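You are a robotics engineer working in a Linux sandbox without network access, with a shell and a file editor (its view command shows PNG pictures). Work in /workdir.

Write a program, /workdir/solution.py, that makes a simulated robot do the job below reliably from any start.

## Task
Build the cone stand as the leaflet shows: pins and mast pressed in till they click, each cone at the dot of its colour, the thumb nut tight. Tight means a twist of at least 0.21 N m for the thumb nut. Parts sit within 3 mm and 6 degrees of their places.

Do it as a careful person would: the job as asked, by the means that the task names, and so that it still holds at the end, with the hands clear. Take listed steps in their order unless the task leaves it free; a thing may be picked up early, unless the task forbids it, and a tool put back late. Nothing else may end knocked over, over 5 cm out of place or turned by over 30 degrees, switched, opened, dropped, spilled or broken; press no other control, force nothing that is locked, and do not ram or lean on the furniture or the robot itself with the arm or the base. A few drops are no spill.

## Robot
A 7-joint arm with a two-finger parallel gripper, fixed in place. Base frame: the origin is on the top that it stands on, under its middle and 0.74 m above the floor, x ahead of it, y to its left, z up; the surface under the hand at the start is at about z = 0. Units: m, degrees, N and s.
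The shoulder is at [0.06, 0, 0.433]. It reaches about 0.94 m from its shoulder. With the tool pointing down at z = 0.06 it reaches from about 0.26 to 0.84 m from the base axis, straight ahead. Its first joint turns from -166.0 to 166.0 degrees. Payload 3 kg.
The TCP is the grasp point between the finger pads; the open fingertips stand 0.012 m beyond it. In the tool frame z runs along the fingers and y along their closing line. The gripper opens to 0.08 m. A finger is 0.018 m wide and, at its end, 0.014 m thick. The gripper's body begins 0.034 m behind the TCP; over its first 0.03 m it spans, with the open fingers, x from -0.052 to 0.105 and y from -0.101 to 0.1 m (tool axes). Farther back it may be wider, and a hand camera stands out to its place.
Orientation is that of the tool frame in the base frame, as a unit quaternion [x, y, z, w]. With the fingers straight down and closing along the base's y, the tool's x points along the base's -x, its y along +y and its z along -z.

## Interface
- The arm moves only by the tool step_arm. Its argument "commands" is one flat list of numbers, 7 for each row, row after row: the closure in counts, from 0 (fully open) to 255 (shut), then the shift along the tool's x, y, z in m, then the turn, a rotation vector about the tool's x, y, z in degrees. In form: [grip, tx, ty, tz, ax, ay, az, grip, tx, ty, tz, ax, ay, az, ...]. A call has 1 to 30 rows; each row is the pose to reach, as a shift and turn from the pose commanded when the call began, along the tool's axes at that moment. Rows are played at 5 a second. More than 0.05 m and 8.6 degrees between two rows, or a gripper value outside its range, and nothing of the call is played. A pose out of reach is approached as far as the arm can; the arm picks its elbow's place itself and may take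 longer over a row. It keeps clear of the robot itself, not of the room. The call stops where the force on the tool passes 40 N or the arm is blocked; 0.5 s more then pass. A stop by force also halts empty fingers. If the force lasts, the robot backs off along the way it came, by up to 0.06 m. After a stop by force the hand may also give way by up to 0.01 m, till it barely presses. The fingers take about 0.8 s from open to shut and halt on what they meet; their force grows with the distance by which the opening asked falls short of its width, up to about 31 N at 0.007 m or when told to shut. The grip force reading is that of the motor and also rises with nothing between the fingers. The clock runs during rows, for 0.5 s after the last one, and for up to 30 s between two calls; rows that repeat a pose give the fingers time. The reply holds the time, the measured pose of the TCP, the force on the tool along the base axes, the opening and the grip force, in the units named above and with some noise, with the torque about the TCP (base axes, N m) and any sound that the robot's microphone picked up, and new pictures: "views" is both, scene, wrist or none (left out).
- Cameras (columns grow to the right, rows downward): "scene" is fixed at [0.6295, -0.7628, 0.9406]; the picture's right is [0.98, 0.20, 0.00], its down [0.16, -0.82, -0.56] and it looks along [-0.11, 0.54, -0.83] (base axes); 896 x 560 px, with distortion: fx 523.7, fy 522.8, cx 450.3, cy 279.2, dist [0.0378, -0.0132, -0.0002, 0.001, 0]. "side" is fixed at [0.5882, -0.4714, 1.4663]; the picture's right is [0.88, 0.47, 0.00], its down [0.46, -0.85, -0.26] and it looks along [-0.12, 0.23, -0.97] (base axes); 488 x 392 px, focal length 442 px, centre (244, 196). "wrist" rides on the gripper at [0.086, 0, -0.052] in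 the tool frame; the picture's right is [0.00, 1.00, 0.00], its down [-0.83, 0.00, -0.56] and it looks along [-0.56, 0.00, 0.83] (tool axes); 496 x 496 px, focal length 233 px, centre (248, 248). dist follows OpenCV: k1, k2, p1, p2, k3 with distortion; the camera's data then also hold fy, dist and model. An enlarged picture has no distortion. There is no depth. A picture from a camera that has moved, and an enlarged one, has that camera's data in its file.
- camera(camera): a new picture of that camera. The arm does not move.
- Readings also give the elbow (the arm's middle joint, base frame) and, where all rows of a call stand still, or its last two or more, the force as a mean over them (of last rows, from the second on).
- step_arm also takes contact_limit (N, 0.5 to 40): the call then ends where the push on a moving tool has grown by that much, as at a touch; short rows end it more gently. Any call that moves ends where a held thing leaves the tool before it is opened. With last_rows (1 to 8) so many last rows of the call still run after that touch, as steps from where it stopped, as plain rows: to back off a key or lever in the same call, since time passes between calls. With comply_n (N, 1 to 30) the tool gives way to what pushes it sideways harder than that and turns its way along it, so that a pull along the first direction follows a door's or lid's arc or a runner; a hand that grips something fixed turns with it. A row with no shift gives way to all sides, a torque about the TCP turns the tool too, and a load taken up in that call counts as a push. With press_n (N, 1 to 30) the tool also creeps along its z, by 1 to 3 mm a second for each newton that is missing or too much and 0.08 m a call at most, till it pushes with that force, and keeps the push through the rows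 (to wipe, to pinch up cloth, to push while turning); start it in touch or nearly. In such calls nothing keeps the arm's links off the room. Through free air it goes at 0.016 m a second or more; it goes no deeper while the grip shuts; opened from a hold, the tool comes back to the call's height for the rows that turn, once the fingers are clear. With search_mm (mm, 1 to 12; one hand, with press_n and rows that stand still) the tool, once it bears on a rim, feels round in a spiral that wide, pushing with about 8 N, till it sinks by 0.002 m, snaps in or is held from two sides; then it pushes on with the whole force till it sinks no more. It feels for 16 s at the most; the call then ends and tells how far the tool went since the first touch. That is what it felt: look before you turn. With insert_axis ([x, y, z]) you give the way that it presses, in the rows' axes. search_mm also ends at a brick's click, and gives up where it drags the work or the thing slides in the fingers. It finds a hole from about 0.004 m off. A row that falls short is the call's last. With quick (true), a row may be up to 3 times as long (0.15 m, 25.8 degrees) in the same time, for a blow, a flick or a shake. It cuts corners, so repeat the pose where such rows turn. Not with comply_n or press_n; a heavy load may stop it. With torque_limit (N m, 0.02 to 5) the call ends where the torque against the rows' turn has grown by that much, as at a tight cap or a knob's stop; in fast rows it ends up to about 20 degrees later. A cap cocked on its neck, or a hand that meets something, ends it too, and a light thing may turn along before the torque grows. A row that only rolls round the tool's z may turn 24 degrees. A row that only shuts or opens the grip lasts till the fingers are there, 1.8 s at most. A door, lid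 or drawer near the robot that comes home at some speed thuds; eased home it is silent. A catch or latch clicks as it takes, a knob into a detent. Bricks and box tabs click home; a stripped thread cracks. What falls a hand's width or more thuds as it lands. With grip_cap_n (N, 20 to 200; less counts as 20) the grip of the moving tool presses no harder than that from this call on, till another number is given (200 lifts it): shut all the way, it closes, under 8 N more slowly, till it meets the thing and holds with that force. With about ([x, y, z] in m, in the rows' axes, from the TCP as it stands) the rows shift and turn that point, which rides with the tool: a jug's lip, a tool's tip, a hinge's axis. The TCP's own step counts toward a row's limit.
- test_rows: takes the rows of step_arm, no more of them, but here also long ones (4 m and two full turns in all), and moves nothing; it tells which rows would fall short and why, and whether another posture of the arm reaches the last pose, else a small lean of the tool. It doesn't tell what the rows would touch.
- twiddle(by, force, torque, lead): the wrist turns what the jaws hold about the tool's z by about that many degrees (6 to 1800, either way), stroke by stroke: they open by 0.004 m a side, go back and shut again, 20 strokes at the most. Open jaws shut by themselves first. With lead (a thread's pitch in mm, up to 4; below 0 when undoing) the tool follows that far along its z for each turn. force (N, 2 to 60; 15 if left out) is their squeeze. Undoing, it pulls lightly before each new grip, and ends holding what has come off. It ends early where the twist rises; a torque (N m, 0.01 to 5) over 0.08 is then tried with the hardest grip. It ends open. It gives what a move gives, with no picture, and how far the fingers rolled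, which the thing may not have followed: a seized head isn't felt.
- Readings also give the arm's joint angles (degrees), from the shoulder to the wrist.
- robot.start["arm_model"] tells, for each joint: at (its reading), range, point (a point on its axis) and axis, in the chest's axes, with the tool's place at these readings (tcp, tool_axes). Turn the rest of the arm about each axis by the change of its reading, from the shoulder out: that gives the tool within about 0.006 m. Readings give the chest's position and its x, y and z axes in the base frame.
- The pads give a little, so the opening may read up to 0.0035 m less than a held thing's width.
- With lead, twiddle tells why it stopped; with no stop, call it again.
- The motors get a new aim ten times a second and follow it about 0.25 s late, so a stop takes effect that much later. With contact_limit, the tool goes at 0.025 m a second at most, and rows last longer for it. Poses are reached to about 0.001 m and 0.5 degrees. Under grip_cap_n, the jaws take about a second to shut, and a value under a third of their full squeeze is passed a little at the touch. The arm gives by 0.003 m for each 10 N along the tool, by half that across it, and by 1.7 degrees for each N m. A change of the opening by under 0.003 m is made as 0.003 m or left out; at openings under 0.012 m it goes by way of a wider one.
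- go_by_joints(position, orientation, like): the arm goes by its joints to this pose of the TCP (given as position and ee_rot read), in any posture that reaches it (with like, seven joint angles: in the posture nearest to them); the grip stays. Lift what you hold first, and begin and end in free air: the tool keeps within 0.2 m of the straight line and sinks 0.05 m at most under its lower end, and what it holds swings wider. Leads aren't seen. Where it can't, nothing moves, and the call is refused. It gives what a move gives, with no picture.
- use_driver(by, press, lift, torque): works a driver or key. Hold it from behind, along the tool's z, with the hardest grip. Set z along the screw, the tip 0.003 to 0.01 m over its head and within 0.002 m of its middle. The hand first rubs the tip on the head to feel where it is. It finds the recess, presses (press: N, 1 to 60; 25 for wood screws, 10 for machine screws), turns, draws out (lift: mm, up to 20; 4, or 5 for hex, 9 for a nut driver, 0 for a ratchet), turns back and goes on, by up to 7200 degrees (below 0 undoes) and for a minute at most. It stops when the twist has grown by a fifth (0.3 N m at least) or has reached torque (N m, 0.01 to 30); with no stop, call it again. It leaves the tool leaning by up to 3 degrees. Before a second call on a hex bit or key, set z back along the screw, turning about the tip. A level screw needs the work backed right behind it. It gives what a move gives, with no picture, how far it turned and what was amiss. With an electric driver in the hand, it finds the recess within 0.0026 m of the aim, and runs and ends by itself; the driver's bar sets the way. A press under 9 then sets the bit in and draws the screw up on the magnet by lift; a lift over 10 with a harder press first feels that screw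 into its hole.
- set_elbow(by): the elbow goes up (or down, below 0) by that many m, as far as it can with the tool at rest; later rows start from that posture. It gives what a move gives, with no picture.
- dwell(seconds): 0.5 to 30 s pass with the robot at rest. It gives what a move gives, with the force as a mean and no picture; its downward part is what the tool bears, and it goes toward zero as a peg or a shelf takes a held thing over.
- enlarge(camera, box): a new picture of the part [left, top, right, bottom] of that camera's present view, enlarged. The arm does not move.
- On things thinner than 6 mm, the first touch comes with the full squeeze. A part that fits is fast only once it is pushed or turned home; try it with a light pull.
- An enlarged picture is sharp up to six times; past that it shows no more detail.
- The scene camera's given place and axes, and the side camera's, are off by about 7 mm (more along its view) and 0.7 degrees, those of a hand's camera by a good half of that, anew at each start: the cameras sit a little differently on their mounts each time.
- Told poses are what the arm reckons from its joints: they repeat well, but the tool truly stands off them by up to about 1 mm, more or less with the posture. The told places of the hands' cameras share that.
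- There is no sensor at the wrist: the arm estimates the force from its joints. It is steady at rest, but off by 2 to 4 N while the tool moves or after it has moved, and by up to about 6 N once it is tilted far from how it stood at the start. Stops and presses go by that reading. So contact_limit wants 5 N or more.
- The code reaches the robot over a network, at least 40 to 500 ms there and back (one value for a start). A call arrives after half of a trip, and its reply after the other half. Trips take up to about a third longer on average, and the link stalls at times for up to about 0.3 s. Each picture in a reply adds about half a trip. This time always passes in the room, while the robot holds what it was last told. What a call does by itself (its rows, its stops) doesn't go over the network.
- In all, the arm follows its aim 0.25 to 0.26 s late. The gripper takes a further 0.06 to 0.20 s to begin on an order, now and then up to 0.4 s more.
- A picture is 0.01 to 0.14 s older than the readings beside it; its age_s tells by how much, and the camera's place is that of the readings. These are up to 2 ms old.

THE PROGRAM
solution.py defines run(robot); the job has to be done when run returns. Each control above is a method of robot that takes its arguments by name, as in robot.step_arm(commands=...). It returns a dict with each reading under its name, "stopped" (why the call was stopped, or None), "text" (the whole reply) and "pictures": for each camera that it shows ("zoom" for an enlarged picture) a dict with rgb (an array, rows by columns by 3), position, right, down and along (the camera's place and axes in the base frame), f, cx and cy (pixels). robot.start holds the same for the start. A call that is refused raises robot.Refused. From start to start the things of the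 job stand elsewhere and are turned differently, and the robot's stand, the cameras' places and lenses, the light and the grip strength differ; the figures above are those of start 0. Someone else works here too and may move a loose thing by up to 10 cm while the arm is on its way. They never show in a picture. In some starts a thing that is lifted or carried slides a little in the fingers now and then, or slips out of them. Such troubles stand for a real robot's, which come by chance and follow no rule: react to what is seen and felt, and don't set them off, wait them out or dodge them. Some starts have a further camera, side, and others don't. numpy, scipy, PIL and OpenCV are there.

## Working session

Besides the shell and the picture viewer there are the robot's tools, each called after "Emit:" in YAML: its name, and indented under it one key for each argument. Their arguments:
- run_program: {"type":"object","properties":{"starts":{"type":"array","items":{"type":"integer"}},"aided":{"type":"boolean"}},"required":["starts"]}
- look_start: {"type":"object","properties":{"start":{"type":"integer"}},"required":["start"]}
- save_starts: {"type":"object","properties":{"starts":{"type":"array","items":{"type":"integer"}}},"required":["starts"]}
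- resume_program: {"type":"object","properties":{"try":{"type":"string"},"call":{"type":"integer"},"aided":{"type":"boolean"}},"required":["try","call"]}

Start 0 reads:
clock: 0.0
position: [0.3814, -0.3357, 0.2769]
ee_rot: [-0.001, 1.0, 0.0, 0.0]
wrist_force: [0.0, 0.0, 0.0]
wrist_torque: [0.0, 0.0, 0.0]
opening: 0.08
grip_force: 0.1
joint angles: [-45.0, 0.6, -1.3, 143.8, 0.0, 35.6, -46.3]
elbow: [0.1188, -0.0619, 0.7479]
chest position: [0.0001, -0.0001, 0.4331]
chest axes: [[1.0, 0.0004, 0.0], [-0.0004, 1.0, 0.0], [0.0, 0.0, 1.0]]
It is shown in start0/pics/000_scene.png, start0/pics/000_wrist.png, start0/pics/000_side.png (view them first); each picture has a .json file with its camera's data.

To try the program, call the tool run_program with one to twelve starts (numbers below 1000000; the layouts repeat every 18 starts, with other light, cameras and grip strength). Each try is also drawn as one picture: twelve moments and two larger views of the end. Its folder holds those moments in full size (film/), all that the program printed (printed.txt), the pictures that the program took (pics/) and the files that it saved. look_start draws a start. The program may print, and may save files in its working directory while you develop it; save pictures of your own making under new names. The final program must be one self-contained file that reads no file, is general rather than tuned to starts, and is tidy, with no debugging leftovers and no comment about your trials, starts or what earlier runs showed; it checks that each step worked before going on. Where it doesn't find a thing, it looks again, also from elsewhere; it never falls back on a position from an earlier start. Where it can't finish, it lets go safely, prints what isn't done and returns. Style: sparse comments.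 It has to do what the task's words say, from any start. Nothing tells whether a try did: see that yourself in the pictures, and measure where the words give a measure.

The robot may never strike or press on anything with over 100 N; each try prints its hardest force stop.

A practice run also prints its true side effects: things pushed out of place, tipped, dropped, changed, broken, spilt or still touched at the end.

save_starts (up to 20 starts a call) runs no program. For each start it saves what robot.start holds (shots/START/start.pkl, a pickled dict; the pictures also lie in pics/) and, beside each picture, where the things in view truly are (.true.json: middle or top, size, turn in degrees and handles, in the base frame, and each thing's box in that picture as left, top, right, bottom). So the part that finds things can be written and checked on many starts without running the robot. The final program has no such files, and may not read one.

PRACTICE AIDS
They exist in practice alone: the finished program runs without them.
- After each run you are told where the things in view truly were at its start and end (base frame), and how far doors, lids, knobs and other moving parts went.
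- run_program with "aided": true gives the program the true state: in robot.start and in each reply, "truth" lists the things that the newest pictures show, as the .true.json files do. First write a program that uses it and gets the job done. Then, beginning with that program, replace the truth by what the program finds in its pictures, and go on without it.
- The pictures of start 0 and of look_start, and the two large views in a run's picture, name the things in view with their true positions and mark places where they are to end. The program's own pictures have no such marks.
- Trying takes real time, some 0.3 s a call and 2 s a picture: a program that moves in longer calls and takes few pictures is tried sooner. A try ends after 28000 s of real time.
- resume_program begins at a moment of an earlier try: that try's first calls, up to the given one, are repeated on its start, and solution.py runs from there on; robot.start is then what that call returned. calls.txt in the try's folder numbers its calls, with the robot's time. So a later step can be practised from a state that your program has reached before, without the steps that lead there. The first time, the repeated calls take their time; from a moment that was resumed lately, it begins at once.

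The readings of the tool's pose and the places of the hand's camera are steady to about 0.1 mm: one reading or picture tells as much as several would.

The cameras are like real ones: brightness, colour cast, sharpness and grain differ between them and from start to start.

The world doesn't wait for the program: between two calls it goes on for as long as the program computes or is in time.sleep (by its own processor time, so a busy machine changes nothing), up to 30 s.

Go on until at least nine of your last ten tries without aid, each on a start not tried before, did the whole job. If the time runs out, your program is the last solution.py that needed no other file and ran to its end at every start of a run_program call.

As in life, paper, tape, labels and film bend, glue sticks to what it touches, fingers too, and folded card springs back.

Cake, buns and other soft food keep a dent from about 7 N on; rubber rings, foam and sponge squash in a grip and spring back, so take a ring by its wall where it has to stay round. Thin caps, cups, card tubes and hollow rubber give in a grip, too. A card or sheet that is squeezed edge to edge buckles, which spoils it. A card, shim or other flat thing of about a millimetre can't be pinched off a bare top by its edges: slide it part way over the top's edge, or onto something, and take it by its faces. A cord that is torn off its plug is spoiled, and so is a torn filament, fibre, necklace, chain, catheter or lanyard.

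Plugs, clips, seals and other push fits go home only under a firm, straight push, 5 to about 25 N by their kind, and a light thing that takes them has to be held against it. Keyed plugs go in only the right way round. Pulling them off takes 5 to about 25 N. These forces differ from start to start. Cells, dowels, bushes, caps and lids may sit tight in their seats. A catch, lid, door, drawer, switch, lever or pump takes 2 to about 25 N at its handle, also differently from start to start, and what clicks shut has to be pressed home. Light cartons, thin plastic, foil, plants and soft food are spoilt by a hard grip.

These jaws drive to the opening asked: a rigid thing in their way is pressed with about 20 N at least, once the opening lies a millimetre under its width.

```bash
cd /workdir; ls -laR . | head -50; cat start0/pics/*.json; nproc; free -g; python -V; pip list 2>/dev/null
```

```text
.:
total 16
drwxr-xr-x  4 agent agent 4096 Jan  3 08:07 .
drwxr-xr-x 22 root  root  4096 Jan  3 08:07 ..
drwxr-xr-x  2 agent agent 4096 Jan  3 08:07 pics
drwxr-xr-x  3 agent agent 4096 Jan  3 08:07 start0

./pics:
total 8
drwxr-xr-x 2 agent agent 4096 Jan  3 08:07 .
drwxr-xr-x 4 agent agent 4096 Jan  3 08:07 ..

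./start0:
total 12
drwxr-xr-x 3 agent agent 4096 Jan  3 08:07 .
drwxr-xr-x 4 agent agent 4096 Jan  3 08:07 ..
drwxr-xr-x 2 agent agent 4096 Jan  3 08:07 pics

./start0/pics:
total 1244
drwxr-xr-x 2 agent agent   4096 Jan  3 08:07 .
drwxr-xr-x 3 agent agent   4096 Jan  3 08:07 ..
-rw-r--r-- 1 agent agent    276 Jan  1  1970 000_scene.json
-rw-r--r-- 1 agent agent 637362 Jan  1  1970 000_scene.png
-rw-r--r-- 1 agent agent    194 Jan  1  1970 000_side.json
-rw-r--r-- 1 agent agent 310311 Jan  1  1970 000_side.png
-rw-r--r-- 1 agent agent    195 Jan  1  1970 000_wrist.json
-rw-r--r-- 1 agent agent 302640 Jan  1  1970 000_wrist.png
{"position": [0.6295, -0.7628, 0.9406], "right": [0.9803, 0.1973, 0.0], "down": [0.1641, -0.8151, -0.5556], "along": [-0.1096, 0.5446, -0.8315], "f": 523.7, "cx": 450.3, "cy": 279.2, "fy": 522.8, "dist": [0.0378, -0.0132, -0.0002, 0.001, 0], "model": "radial", "age_s": 0.072}{"position": [0.5882, -0.4714, 1.4663], "right": [0.88, 0.475, 0.0], "down": [0.459, -0.8504, -0.2571], "along": [-0.1221, 0.2263, -0.9664], "f": 441.6, "cx": 244.0, "cy": 196.0, "age_s": 0.075}{"position": [0.2951, -0.3365, 0.3282], "right": [0.0004, 1.0, 0.0002], "down": [0.827, -0.0005, 0.5623], "along": [0.5623, -0.0001, -0.827], "f": 233.3, "cx": 248.0, "cy": 248.0, "age_s": 0.069}2
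               total        used        free      shared  buff/cache   available
Mem:               3           0           3           0           0           3
Swap:              0           0           0
Python 3.13.15
```

View /workdir/start0/pics/000_scene.png

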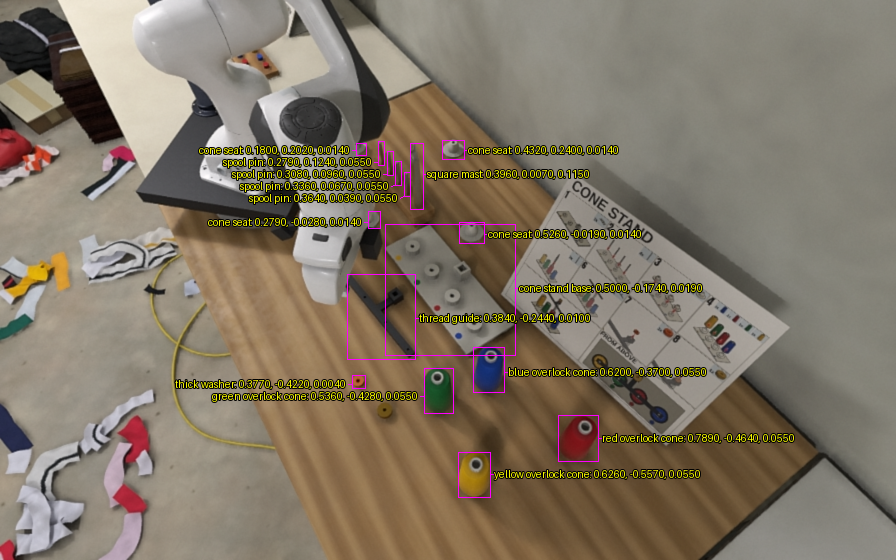

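View /workdir/start0/pics/000_wrist.png

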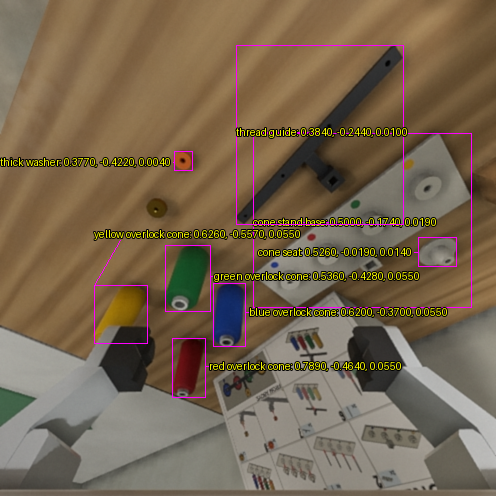

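View /workdir/start0/pics/000_side.png

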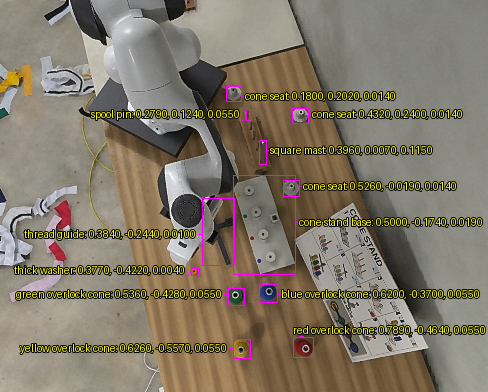

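```bash
cd /workdir; cat > solution.py <<'E'
import pickle
def run(robot):
    print({k:v for k,v in robot.start.items() if k!='pictures'})
    for box in ([495,165,795,445],[540,175,680,290],[640,240,790,380],[500,240,640,360],[570,310,720,440],[370,130,450,240],[380,215,520,360],[340,265,430,365],[345,365,405,425],[415,340,515,420],[450,215,495,250]):
        r=robot.enlarge(camera='scene',box=box)
    print(r['text'])
    print({k:v for k,v in r['pictures']['zoom'].items() if k!='rgb'})
    for box in ([140,140,220,220],[230,40,420,230],[290,130,370,210],[400,220,470,290],[250,130,480,320]):
        r=robot.enlarge(camera='wrist',box=box)
E
python -c "import numpy, scipy, cv2, PIL; print(numpy.__version__, scipy.__version__, cv2.__version__)"; python -c "import torch"; python -c "import matplotlib"; which gcc g++ cc
```

```text
2.3.5 1.16.1 4.12.0Traceback (most recent call last):
  File "<string>", line 1, in <module>
    import torch
ModuleNotFoundError: No module named 'torch'
Traceback (most recent call last):
  File "<string>", line 1, in <module>
    import matplotlib
ModuleNotFoundError: No module named 'matplotlib'
which: no gcc in (/usr/local/sbin:/usr/local/bin:/usr/sbin:/usr/bin:/sbin:/bin)
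which: no g++ in (/usr/local/sbin:/usr/local/bin:/usr/sbin:/usr/bin:/sbin:/bin)
which: no cc in (/usr/local/sbin:/usr/local/bin:/usr/sbin:/usr/bin:/sbin:/bin)
```

Emit:
run_program:
  starts: [0]
  aided: true

```text
start 0: the program ran to its end; ended at 3 s after 16 calls; force stops 0; side effects: none; picture: runs/001_start0/film.png
truly, at the start (base frame, m): cone stand base middle [0.5, -0.174, 0.019], turned -44.0 degrees; cone seat middle [0.279, -0.028, 0.014], turned -78.0 degrees; yellow overlock cone middle [0.626, -0.557, 0.055], turned 34.0 degrees; cone seat middle [0.18, 0.202, 0.014], turned -174.0 degrees; green overlock cone middle [0.536, -0.428, 0.055], turned -159.0 degrees; cone seat middle [0.432, 0.24, 0.014], turned 64.0 degrees; red overlock cone middle [0.789, -0.464, 0.055], turned -37.0 degrees; cone seat middle [0.526, -0.019, 0.014], turned 66.0 degrees; blue overlock cone middle [0.62, -0.37, 0.055], turned -144.0 degrees; thread guide middle [0.384, -0.244, 0.01], turned -40.0 degrees; thick washer middle [0.377, -0.422, 0.004], turned -84.0 degrees; spool pin middle [0.279, 0.124, 0.055], turned -45.0 degrees; spool pin middle [0.308, 0.096, 0.055], turned -45.0 degrees; spool pin middle [0.336, 0.067, 0.055], turned -45.0 degrees; spool pin middle [0.364, 0.039, 0.055], turned -45.0 degrees; square mast middle [0.396, 0.007, 0.115], turned -45.0 degrees
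truly, at the end (base frame, m): cone stand base middle [0.5, -0.174, 0.019], turned -44.0 degrees; cone seat middle [0.279, -0.028, 0.014], turned -78.0 degrees; yellow overlock cone middle [0.626, -0.557, 0.055], turned 34.0 degrees; cone seat middle [0.18, 0.202, 0.014], turned -174.0 degrees; green overlock cone middle [0.536, -0.428, 0.055], turned -159.0 degrees; cone seat middle [0.432, 0.24, 0.014], turned 64.0 degrees; red overlock cone middle [0.789, -0.464, 0.055], turned -37.0 degrees; cone seat middle [0.526, -0.019, 0.014], turned 66.0 degrees; blue overlock cone middle [0.62, -0.37, 0.055], turned -144.0 degrees; thread guide middle [0.384, -0.244, 0.01], turned -40.0 degrees; thick washer middle [0.377, -0.422, 0.004], turned -84.0 degrees; spool pin middle [0.279, 0.124, 0.055], turned -45.0 degrees; spool pin middle [0.308, 0.096, 0.055], turned -45.0 degrees; spool pin middle [0.336, 0.067, 0.055], turned -45.0 degrees; spool pin middle [0.364, 0.039, 0.055], turned -45.0 degrees; square mast middle [0.396, 0.007, 0.115], turned -45.0 degrees
yaw': 64.0, 'tilt': 0, 'foot_top_z': [0.0, 0.028]}, {'name': 'red overlock cone', 'centre': [0.789, -0.464, 0.055], 'size': [0.054, 0.051, 0.11], 'yaw': -37.0, 'tilt': 0, 'foot_top_z': [0.0, 0.11]}, {'name': 'cone seat', 'centre': [0.526, -0.019, 0.014], 'size': [0.056, 0.053, 0.028], 'yaw': 66.0, 'tilt': 0, 'foot_top_z': [0.0, 0.028]}, {'name': 'blue overlock cone', 'centre': [0.62, -0.37, 0.055], 'size': [0.054, 0.051, 0.11], 'yaw': -144.0, 'tilt': 0, 'foot_top_z': [0.0, 0.11]}, {'name': 'thread guide', 'centre': [0.384, -0.244, 0.01], 'size': [0.26, 0.072, 0.02], 'yaw': -40.0, 'tilt': 0, 'foot_top_z': [0.0, 0.02]}, {'name': 'thick washer', 'centre': [0.377, -0.422, 0.004], 'size': [0.022, 0.021, 0.008], 'yaw':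 -84.0, 'tilt': 0, 'foot_top_z': [0.0, 0.008]}, {'name': 'spool pin', 'centre': [0.279, 0.124, 0.055], 'size': [0.008, 0.008, 0.1], 'yaw': -45.0, 'tilt': 0, 'foot_top_z': [0.005, 0.105]}, {'name': 'spool pin', 'centre': [0.308, 0.096, 0.055], 'size': [0.008, 0.008, 0.1], 'yaw': -45.0, 'tilt': 0, 'foot_top_z': [0.005, 0.105]}, {'name': 'spool pin', 'centre': [0.336, 0.067, 0.055], 'size': [0.008, 0.008, 0.1], 'yaw': -45.0, 'tilt': 0, 'foot_top_z': [0.005, 0.105]}, {'name': 'spool pin', 'centre': [0.364, 0.039, 0.055], 'size': [0.008, 0.008, 0.1], 'yaw': -45.0, 'tilt': 0, 'foot_top_z': [0.005, 0.105]}, {'name': 'square mast', 'centre': [0.396, 0.007, 0.115], 'size': [0.014, 0.014, 0.219], 'yaw': -45.0, 'tilt': 0, 'foot_top_z': [0.005, 0.224]}], 'arm_model': {'at': [-45.01, 0.63, -1.28, 143.75, 0.01, 35.6, -46.32], 'range': [[-164.0, 164.0], [-99.0, 99.0], [-164.0, 164.0], [6.0, 174.0], [-164.0, 164.0], [-33.0, 179.0], [-209.0, 119.0]], 'point': [[0.06, 0.0, 0.0], [0.06, 0.0, 0.0], [0.0625, -0.0025, 0.316], [0.1195, -0.0621, 0.3151], [0.3203, -0.2722, 0.051], [0.3203, -0.2722, 0.051], [0.3811, -0.3359, -0.056]], 'axis': [[0.0, 0.0, 1.0], [0.7072, 0.707, 0.0], [0.0078, -0.0078, 0.9999], [0.7228, 0.6911, -0.0002], [0.4023, -0.4211, -0.8129], [0.7229, 0.691, -0.0001], [0.0001, -0.0003, -1.0]], 'slides': [False, False, False, False, False, False, False], 'tcp': [0.3812, -0.3359, -0.156], 'tool_axes': [[-1.0, -0.0005, -0.0001], [-0.0005, 1.0, -0.0003], [0.0001, -0.0003, -1.0]]}}
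16.10 times; it has an f, cx and cy of its own
{'position': array([ 0.6295, -0.7628,  0.9406]), 'right': array([0.9803, 0.1973, 0.    ]), 'down': array([ 0.1641, -0.8151, -0.5556]), 'along': array([-0.1096,  0.5446, -0.8315]), 'f': 8431.7, 'cx': 90.9, 'cy': 1034.4, 'age_s': 0.093}
```

Emit:
save_starts:
  starts: [0,1,2,3,4,5,6,7,8,9,10,11,12,13,14,15,16,17]

```text
shots/0: start.pkl, pics/000_scene.true.json, pics/000_wrist.true.json, pics/000_side.true.json
shots/1: start.pkl, pics/000_scene.true.json, pics/000_wrist.true.json, pics/000_side.true.json
shots/2: start.pkl, pics/000_scene.true.json, pics/000_wrist.true.json, pics/000_side.true.json
shots/3: start.pkl, pics/000_scene.true.json, pics/000_wrist.true.json, pics/000_side.true.json
shots/4: start.pkl, pics/000_scene.true.json, pics/000_wrist.true.json, pics/000_side.true.json
shots/5: start.pkl, pics/000_scene.true.json, pics/000_wrist.true.json, pics/000_side.true.json
shots/6: start.pkl, pics/000_scene.true.json, pics/000_wrist.true.json, pics/000_side.true.json
shots/7: start.pkl, pics/000_scene.true.json, pics/000_wrist.true.json, pics/000_side.true.json
shots/8: start.pkl, pics/000_scene.true.json, pics/000_wrist.true.json, pics/000_side.true.json
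shots/9: start.pkl, pics/000_scene.true.json, pics/000_wrist.true.json, pics/000_side.true.json
shots/10: start.pkl, pics/000_scene.true.json, pics/000_wrist.true.json, pics/000_side.true.json
shots/11: start.pkl, pics/000_scene.true.json, pics/000_wrist.true.json, pics/000_side.true.json
shots/12: start.pkl, pics/000_scene.true.json, pics/000_wrist.true.json, pics/000_side.true.json
shots/13: start.pkl, pics/000_scene.true.json, pics/000_wrist.true.json, pics/000_side.true.json
shots/14: start.pkl, pics/000_scene.true.json, pics/000_wrist.true.json, pics/000_side.true.json
shots/15: start.pkl, pics/000_scene.true.json, pics/000_wrist.true.json, pics/000_side.true.json
shots/16: start.pkl, pics/000_scene.true.json, pics/000_wrist.true.json, pics/000_side.true.json
shots/17: start.pkl, pics/000_scene.true.json, pics/000_wrist.true.json, pics/000_side.true.json
```

```bash
cd /workdir; ls -R runs/001_start0 shots/0; cat runs/001_start0/printed.txt | head -c 3000; echo; cat runs/001_start0/calls.txt; cat shots/0/pics/000_scene.true.json
```

```text
runs/001_start0:
calls.txt
film
film.png
pics
printed.txt
solution.py

runs/001_start0/film:
00_0s.png
01_0s.png
02_0s.png
03_0s.png
04_0s.png
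05_0s.png
06_3s.png
07_3s.png
08_3s.png
09_3s.png
10_3s.png
11_3s.png

runs/001_start0/pics:
000_scene.json
000_scene.png
000_side.json
000_side.png
000_wrist.json
000_wrist.png
001_zoom.json
001_zoom.png
002_zoom.json
002_zoom.png
003_zoom.json
003_zoom.png
004_zoom.json
004_zoom.png
005_zoom.json
005_zoom.png
006_zoom.json
006_zoom.png
007_zoom.json
007_zoom.png
008_zoom.json
008_zoom.png
009_zoom.json
009_zoom.png
010_zoom.json
010_zoom.png
011_zoom.json
011_zoom.png
012_zoom.json
012_zoom.png
013_zoom.json
013_zoom.png
014_zoom.json
014_zoom.png
015_zoom.json
015_zoom.png
016_zoom.json
016_zoom.png

shots/0:
pics
start.pkl

shots/0/pics:
000_scene.json
000_scene.png
000_scene.true.json
000_side.json
000_side.png
000_side.true.json
000_wrist.json
000_wrist.png
000_wrist.true.json
{'stopped': None, 'text': 'clock: 0.0\nposition: [0.3814, -0.3357, 0.2769]\nee_rot: [-0.001, 1.0, 0.0, 0.0]\nwrist_force: [0.0, 0.0, 0.0]\nwrist_torque: [0.0, 0.0, 0.0]\nopening: 0.08\ngrip_force: 0.1\njoint angles: [-45.0, 0.6, -1.3, 143.8, 0.0, 35.6, -46.3]\nelbow: [0.1188, -0.0619, 0.7479]\nchest position: [0.0001, -0.0001, 0.4331]\nchest axes: [[1.0, 0.0004, 0.0], [-0.0004, 1.0, 0.0], [0.0, 0.0, 1.0]]', 'clock': 0.0, 'position': [0.3814, -0.3357, 0.2769], 'ee_rot': [-0.001, 1.0, 0.0, 0.0], 'wrist_force': [0.0, 0.0, 0.0], 'wrist_torque': [0.0, 0.0, 0.0], 'opening': 0.08, 'grip_force': 0.1, 'joint angles': [-45.0, 0.6, -1.3, 143.8, 0.0, 35.6, -46.3], 'elbow': [0.1188, -0.0619, 0.7479], 'chest position': [0.0001, -0.0001, 0.4331], 'chest axes': [[1.0, 0.0004, 0.0], [-0.0004, 1.0, 0.0], [0.0, 0.0, 1.0]], 'truth': [{'name': 'cone stand base', 'centre': [0.5, -0.174, 0.019], 'size': [0.32, 0.12, 0.038], 'yaw': -44.0, 'tilt': 0, 'foot_top_z': [0.0, 0.038]}, {'name': 'cone seat', 'centre': [0.279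, -0.028, 0.014], 'size': [0.056, 0.053, 0.028], 'yaw': -78.0, 'tilt': 0, 'foot_top_z': [0.0, 0.028]}, {'name': 'yellow overlock cone', 'centre': [0.626, -0.557, 0.055], 'size': [0.054, 0.051, 0.11], 'yaw': 34.0, 'tilt': 0, 'foot_top_z': [0.0, 0.11]}, {'name': 'cone seat', 'centre': [0.18, 0.202, 0.014], 'size': [0.056, 0.053, 0.028], 'yaw': -174.0, 'tilt': 0, 'foot_top_z': [0.0, 0.028]}, {'name': 'green overlock cone', 'centre': [0.536, -0.428, 0.055], 'size': [0.054, 0.051, 0.11], 'yaw': -159.0, 'tilt': 0, 'foot_top_z': [0.0, 0.11]}, {'name': 'cone seat', 'centre': [0.432, 0.24, 0.014], 'size': [0.056, 0.053, 0.028], 'yaw': 64.0, 'tilt': 0, 'foot_top_z': [0.0, 0.028]}, {'name': 'red overlock cone', 'centre': [0.789, -0.464, 0.055], 'size': [0.054, 0.051, 0.11], 'yaw': -37.0, 'tilt': 0, 'foot_top_z': [0.0, 0.11]}, {'name': 'cone seat', 'centre': [0.526, -0.019, 0.014], 'size': [0.056, 0.053, 0.028], 'yaw': 66.0, 'tilt': 0, 'foot_top_z': [0.0, 0.028]}, {'name': 'blue overlock cone', 'centre': [0.62, -0.37, 0.055], 'size': [0.054, 0.051, 0.11], 'yaw': -144.0, 'tilt': 0, 'foot_top_z': [0.0, 0.11]}, {'name': 'thread guide', 'centre': [0.384, -0.244, 0.01], 'size': [0.26, 0.072, 0.02], 'yaw': -40.0, 'tilt': 0, 'foot_top_z': [0.0, 0.02]}, {'name': 'thick washer', 'centre': [0.377, -0.422, 0.004], 'size': [0.022, 0.021, 0.008], 'yaw': -84.0, 'tilt': 0, 'foot_top_z': [0.0, 0.008]}, {'name': 'spool pin', 'centre': [0.279, 0.124, 0.055], 'size': [0.008, 0.008, 0.1], 'yaw': -45.0, 'tilt': 0, 'foot_top_z': [0.005, 0.105]}, {'name': 'spool pin', 'centre': [0.308, 0.096, 0.055], 'size': [0.008, 0.008, 0.1], 'yaw': -45.0, 'tilt': 0, 'foot_top_z': [0.005, 0.105]}, {'name': 'spool pin', 'centre': [0.336, 0.067, 0.055], 'size': [0.008, 0.008, 0.1], 'yaw': -45.0, 'tilt': 0, 'foot_top_z':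 [0.005, 0.105]}, {'name': 'spool pin', 'centre': [0.364, 0.039, 0.055], 'size': [0.008, 0.008, 0.1], 'yaw': -45.0, 'tilt': 0, 'foot_top_z': [0.005, 0.105]}, {'name': 'square mast', 'centre': [
1 0.1 s enlarge
2 0.3 s enlarge
3 0.5 s enlarge
4 0.7 s enlarge
5 0.9 s enlarge
6 1.1 s enlarge
7 1.4 s enlarge
8 1.6 s enlarge
9 1.8 s enlarge
10 2.0 s enlarge
11 2.2 s enlarge
12 2.4 s enlarge
13 2.6 s enlarge
14 2.9 s enlarge
15 3.1 s enlarge
16 3.3 s enlarge
{"time_s": 0.0, "things": [{"name": "cone stand base", "centre": [0.5, -0.174, 0.019], "size": [0.32, 0.12, 0.038], "yaw": -44.0, "tilt": 0, "foot_top_z": [0.0, 0.038], "box": [385, 224, 515, 355]}, {"name": "cone seat", "centre": [0.279, -0.028, 0.014], "size": [0.056, 0.053, 0.028], "yaw": -78.0, "tilt": 0, "foot_top_z": [0.0, 0.028], "box": [368, 211, 380, 228]}, {"name": "yellow overlock cone", "centre": [0.626, -0.557, 0.055], "size": [0.054, 0.051, 0.11], "yaw": 34.0, "tilt": 0, "foot_top_z": [0.0, 0.11], "box": [458, 452, 490, 497]}, {"name": "cone seat", "centre": [0.18, 0.202, 0.014], "size": [0.056, 0.053, 0.028], "yaw": -174.0, "tilt": 0, "foot_top_z": [0.0, 0.028], "box": [356, 143, 366, 155]}, {"name": "green overlock cone", "centre": [0.536, -0.428, 0.055], "size": [0.054, 0.051, 0.11], "yaw": -159.0, "tilt": 0, "foot_top_z": [0.0, 0.11], "box": [424, 368, 453, 413]}, {"name": "cone seat", "centre": [0.432, 0.24, 0.014], "size": [0.056, 0.053, 0.028], "yaw": 64.0, "tilt": 0, "foot_top_z": [0.0, 0.028], "box": [442, 140, 464, 159]}, {"name": "red overlock cone", "centre": [0.789, -0.464, 0.055], "size": [0.054, 0.051, 0.11], "yaw": -37.0, "tilt": 0, "foot_top_z": [0.0, 0.11], "box": [558, 415, 598, 461]}, {"name": "cone seat", "centre": [0.526, -0.019, 0.014], "size": [0.056, 0.053, 0.028], "yaw": 66.0, "tilt":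 0, "foot_top_z": [0.0, 0.028], "box": [459, 222, 484, 243]}, {"name": "blue overlock cone", "centre": [0.62, -0.37, 0.055], "size": [0.054, 0.051, 0.11], "yaw": -144.0, "tilt": 0, "foot_top_z": [0.0, 0.11], "box": [473, 347, 504, 392]}, {"name": "thread guide", "centre": [0.384, -0.244, 0.01], "size": [0.26, 0.072, 0.02], "yaw": -40.0, "tilt": 0, "foot_top_z": [0.0, 0.02], "box": [347, 274, 415, 359]}, {"name": "thick washer", "centre": [0.377, -0.422, 0.004], "size": [0.022, 0.021, 0.008], "yaw": -84.0, "tilt": 0, "foot_top_z": [0.0, 0.008], "box": [352, 375, 365, 388]}, {"name": "spool pin", "centre": [0.279, 0.124, 0.055], "size": [0.008, 0.008, 0.1], "yaw": -45.0, "tilt": 0, "foot_top_z": [0.005, 0.105], "box": [378, 141, 384, 165]}, {"name": "spool pin", "centre": [0.308, 0.096, 0.055], "size": [0.008, 0.008, 0.1], "yaw": -45.0, "tilt": 0, "foot_top_z": [0.005, 0.105], "box": [387, 151, 393, 175]}, {"name": "spool pin", "centre": [0.336, 0.067, 0.055], "size": [0.008, 0.008, 0.1], "yaw": -45.0, "tilt": 0, "foot_top_z": [0.005, 0.105], "box": [395, 161, 401, 185]}, {"name": "spool pin", "centre": [0.364, 0.039, 0.055], "size": [0.008, 0.008, 0.1], "yaw": -45.0, "tilt": 0, "foot_top_z": [0.005, 0.105], "box": [404, 172, 410, 196]}, {"name": "square mast", "centre": [0.396, 0.007, 0.115], "size": [0.014, 0.014, 0.219], "yaw": -45.0, "tilt": 0, "foot_top_z": [0.005, 0.224], "box": [410, 143, 423, 209]}]}
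```

View /workdir/runs/001_start0/pics/001_zoom.png

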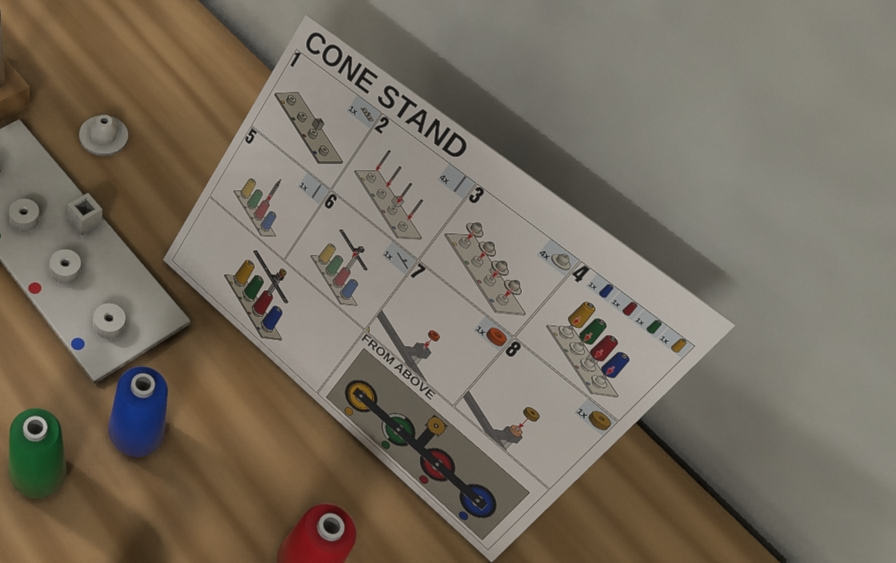

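View /workdir/runs/001_start0/pics/002_zoom.png

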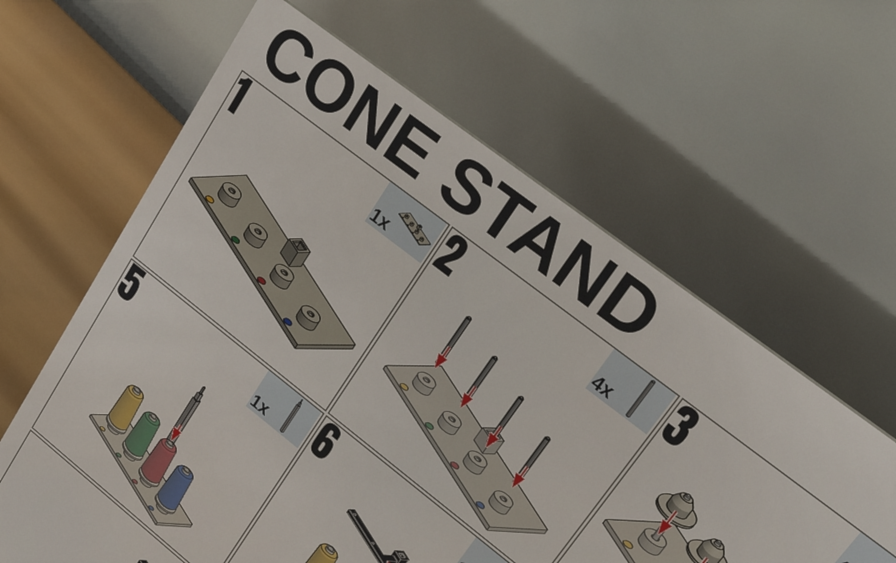

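View /workdir/runs/001_start0/pics/003_zoom.png

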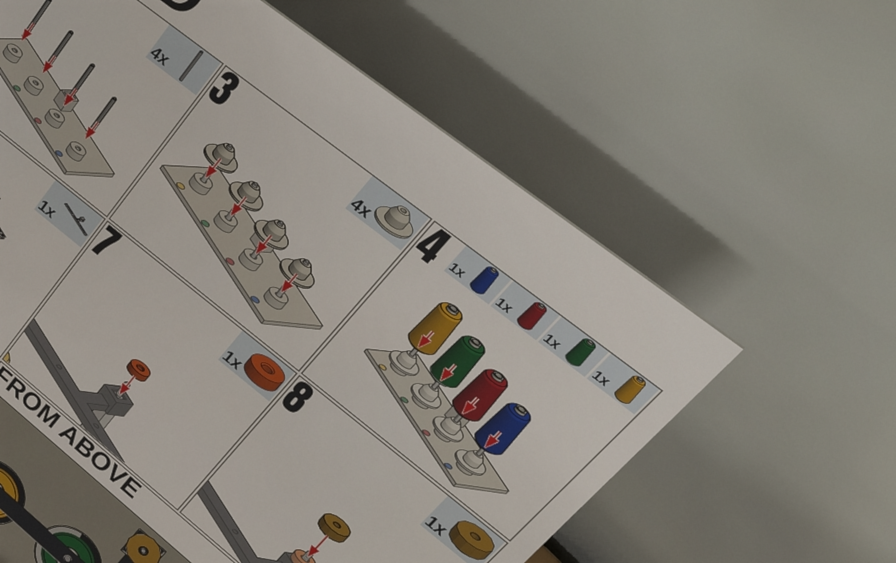

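View /workdir/runs/001_start0/pics/004_zoom.png

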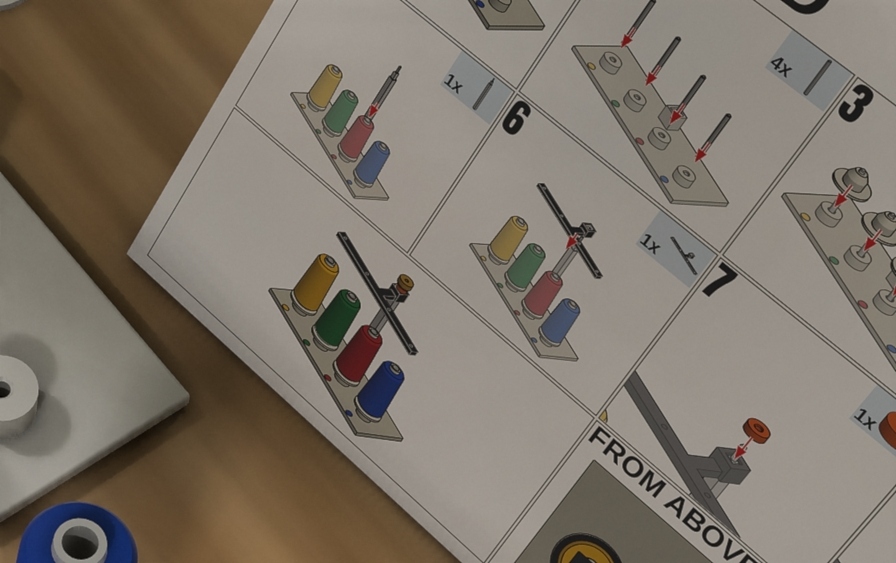

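View /workdir/runs/001_start0/pics/005_zoom.png

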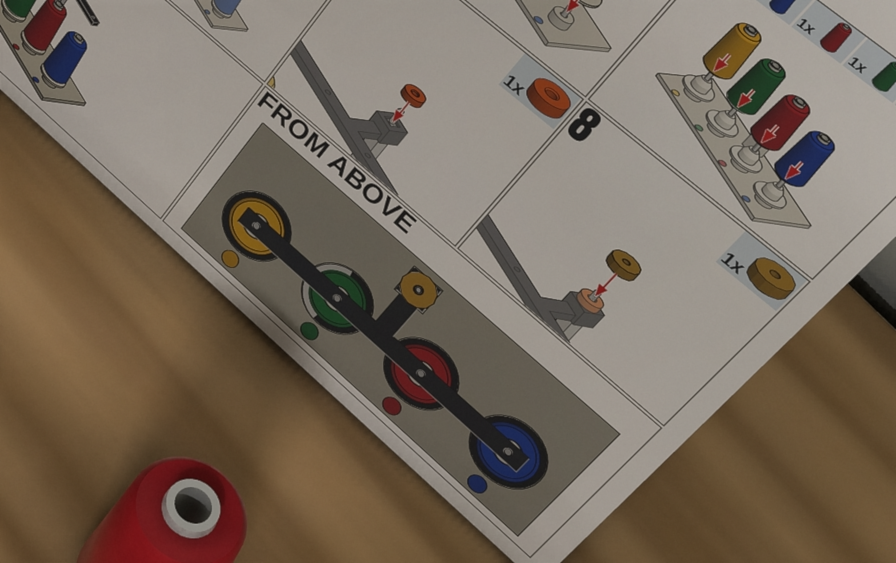

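```bash
cd /workdir; mkdir -p dev v; cat > dev/mont.py <<'E'
import sys, cv2, numpy as np
def mont(ims, cols, w, h=None, labels=None):
    h=h or w
    rows=(len(ims)+cols-1)//cols
    out=np.zeros((rows*h,cols*w,3),np.uint8)
    for i,im in enumerate(ims):
        s=min(w/im.shape[1],h/im.shape[0])
        r=cv2.resize(im,(int(im.shape[1]*s),int(im.shape[0]*s)),interpolation=cv2.INTER_AREA if s<1 else cv2.INTER_CUBIC)
        if r.ndim==2: r=cv2.cvtColor(r,cv2.COLOR_GRAY2BGR)
        y,x=i//cols*h,i%cols*w
        out[y:y+r.shape[0],x:x+r.shape[1]]=r
        if labels: cv2.putText(out,labels[i],(x+3,y+14),0,0.45,(0,255,255),1)
    return out
if __name__=='__main__':
    out,cols,w,h=sys.argv[1],int(sys.argv[2]),int(sys.argv[3]),int(sys.argv[4])
    fs=sys.argv[5:]
    cv2.imwrite(out,mont([cv2.imread(f) for f in fs],cols,w,h,['/'.join(f.replace('/pics','').split('/')[-2:])[-30:] for f in fs]))
E
P=runs/001_start0/pics; python dev/mont.py v/a.png 3 640 640 $P/00[6-9]_zoom.png $P/01[01]_zoom.png;  python dev/mont.py v/b.png 3 600 600 $P/01[2-6]_zoom.png
python dev/mont.py v/c.png 3 672 420 shots/{0..8}/pics/000_scene.png; python dev/mont.py v/d.png 3 672 420 shots/{9..17}/pics/000_scene.png
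```

```text
(no output)
```

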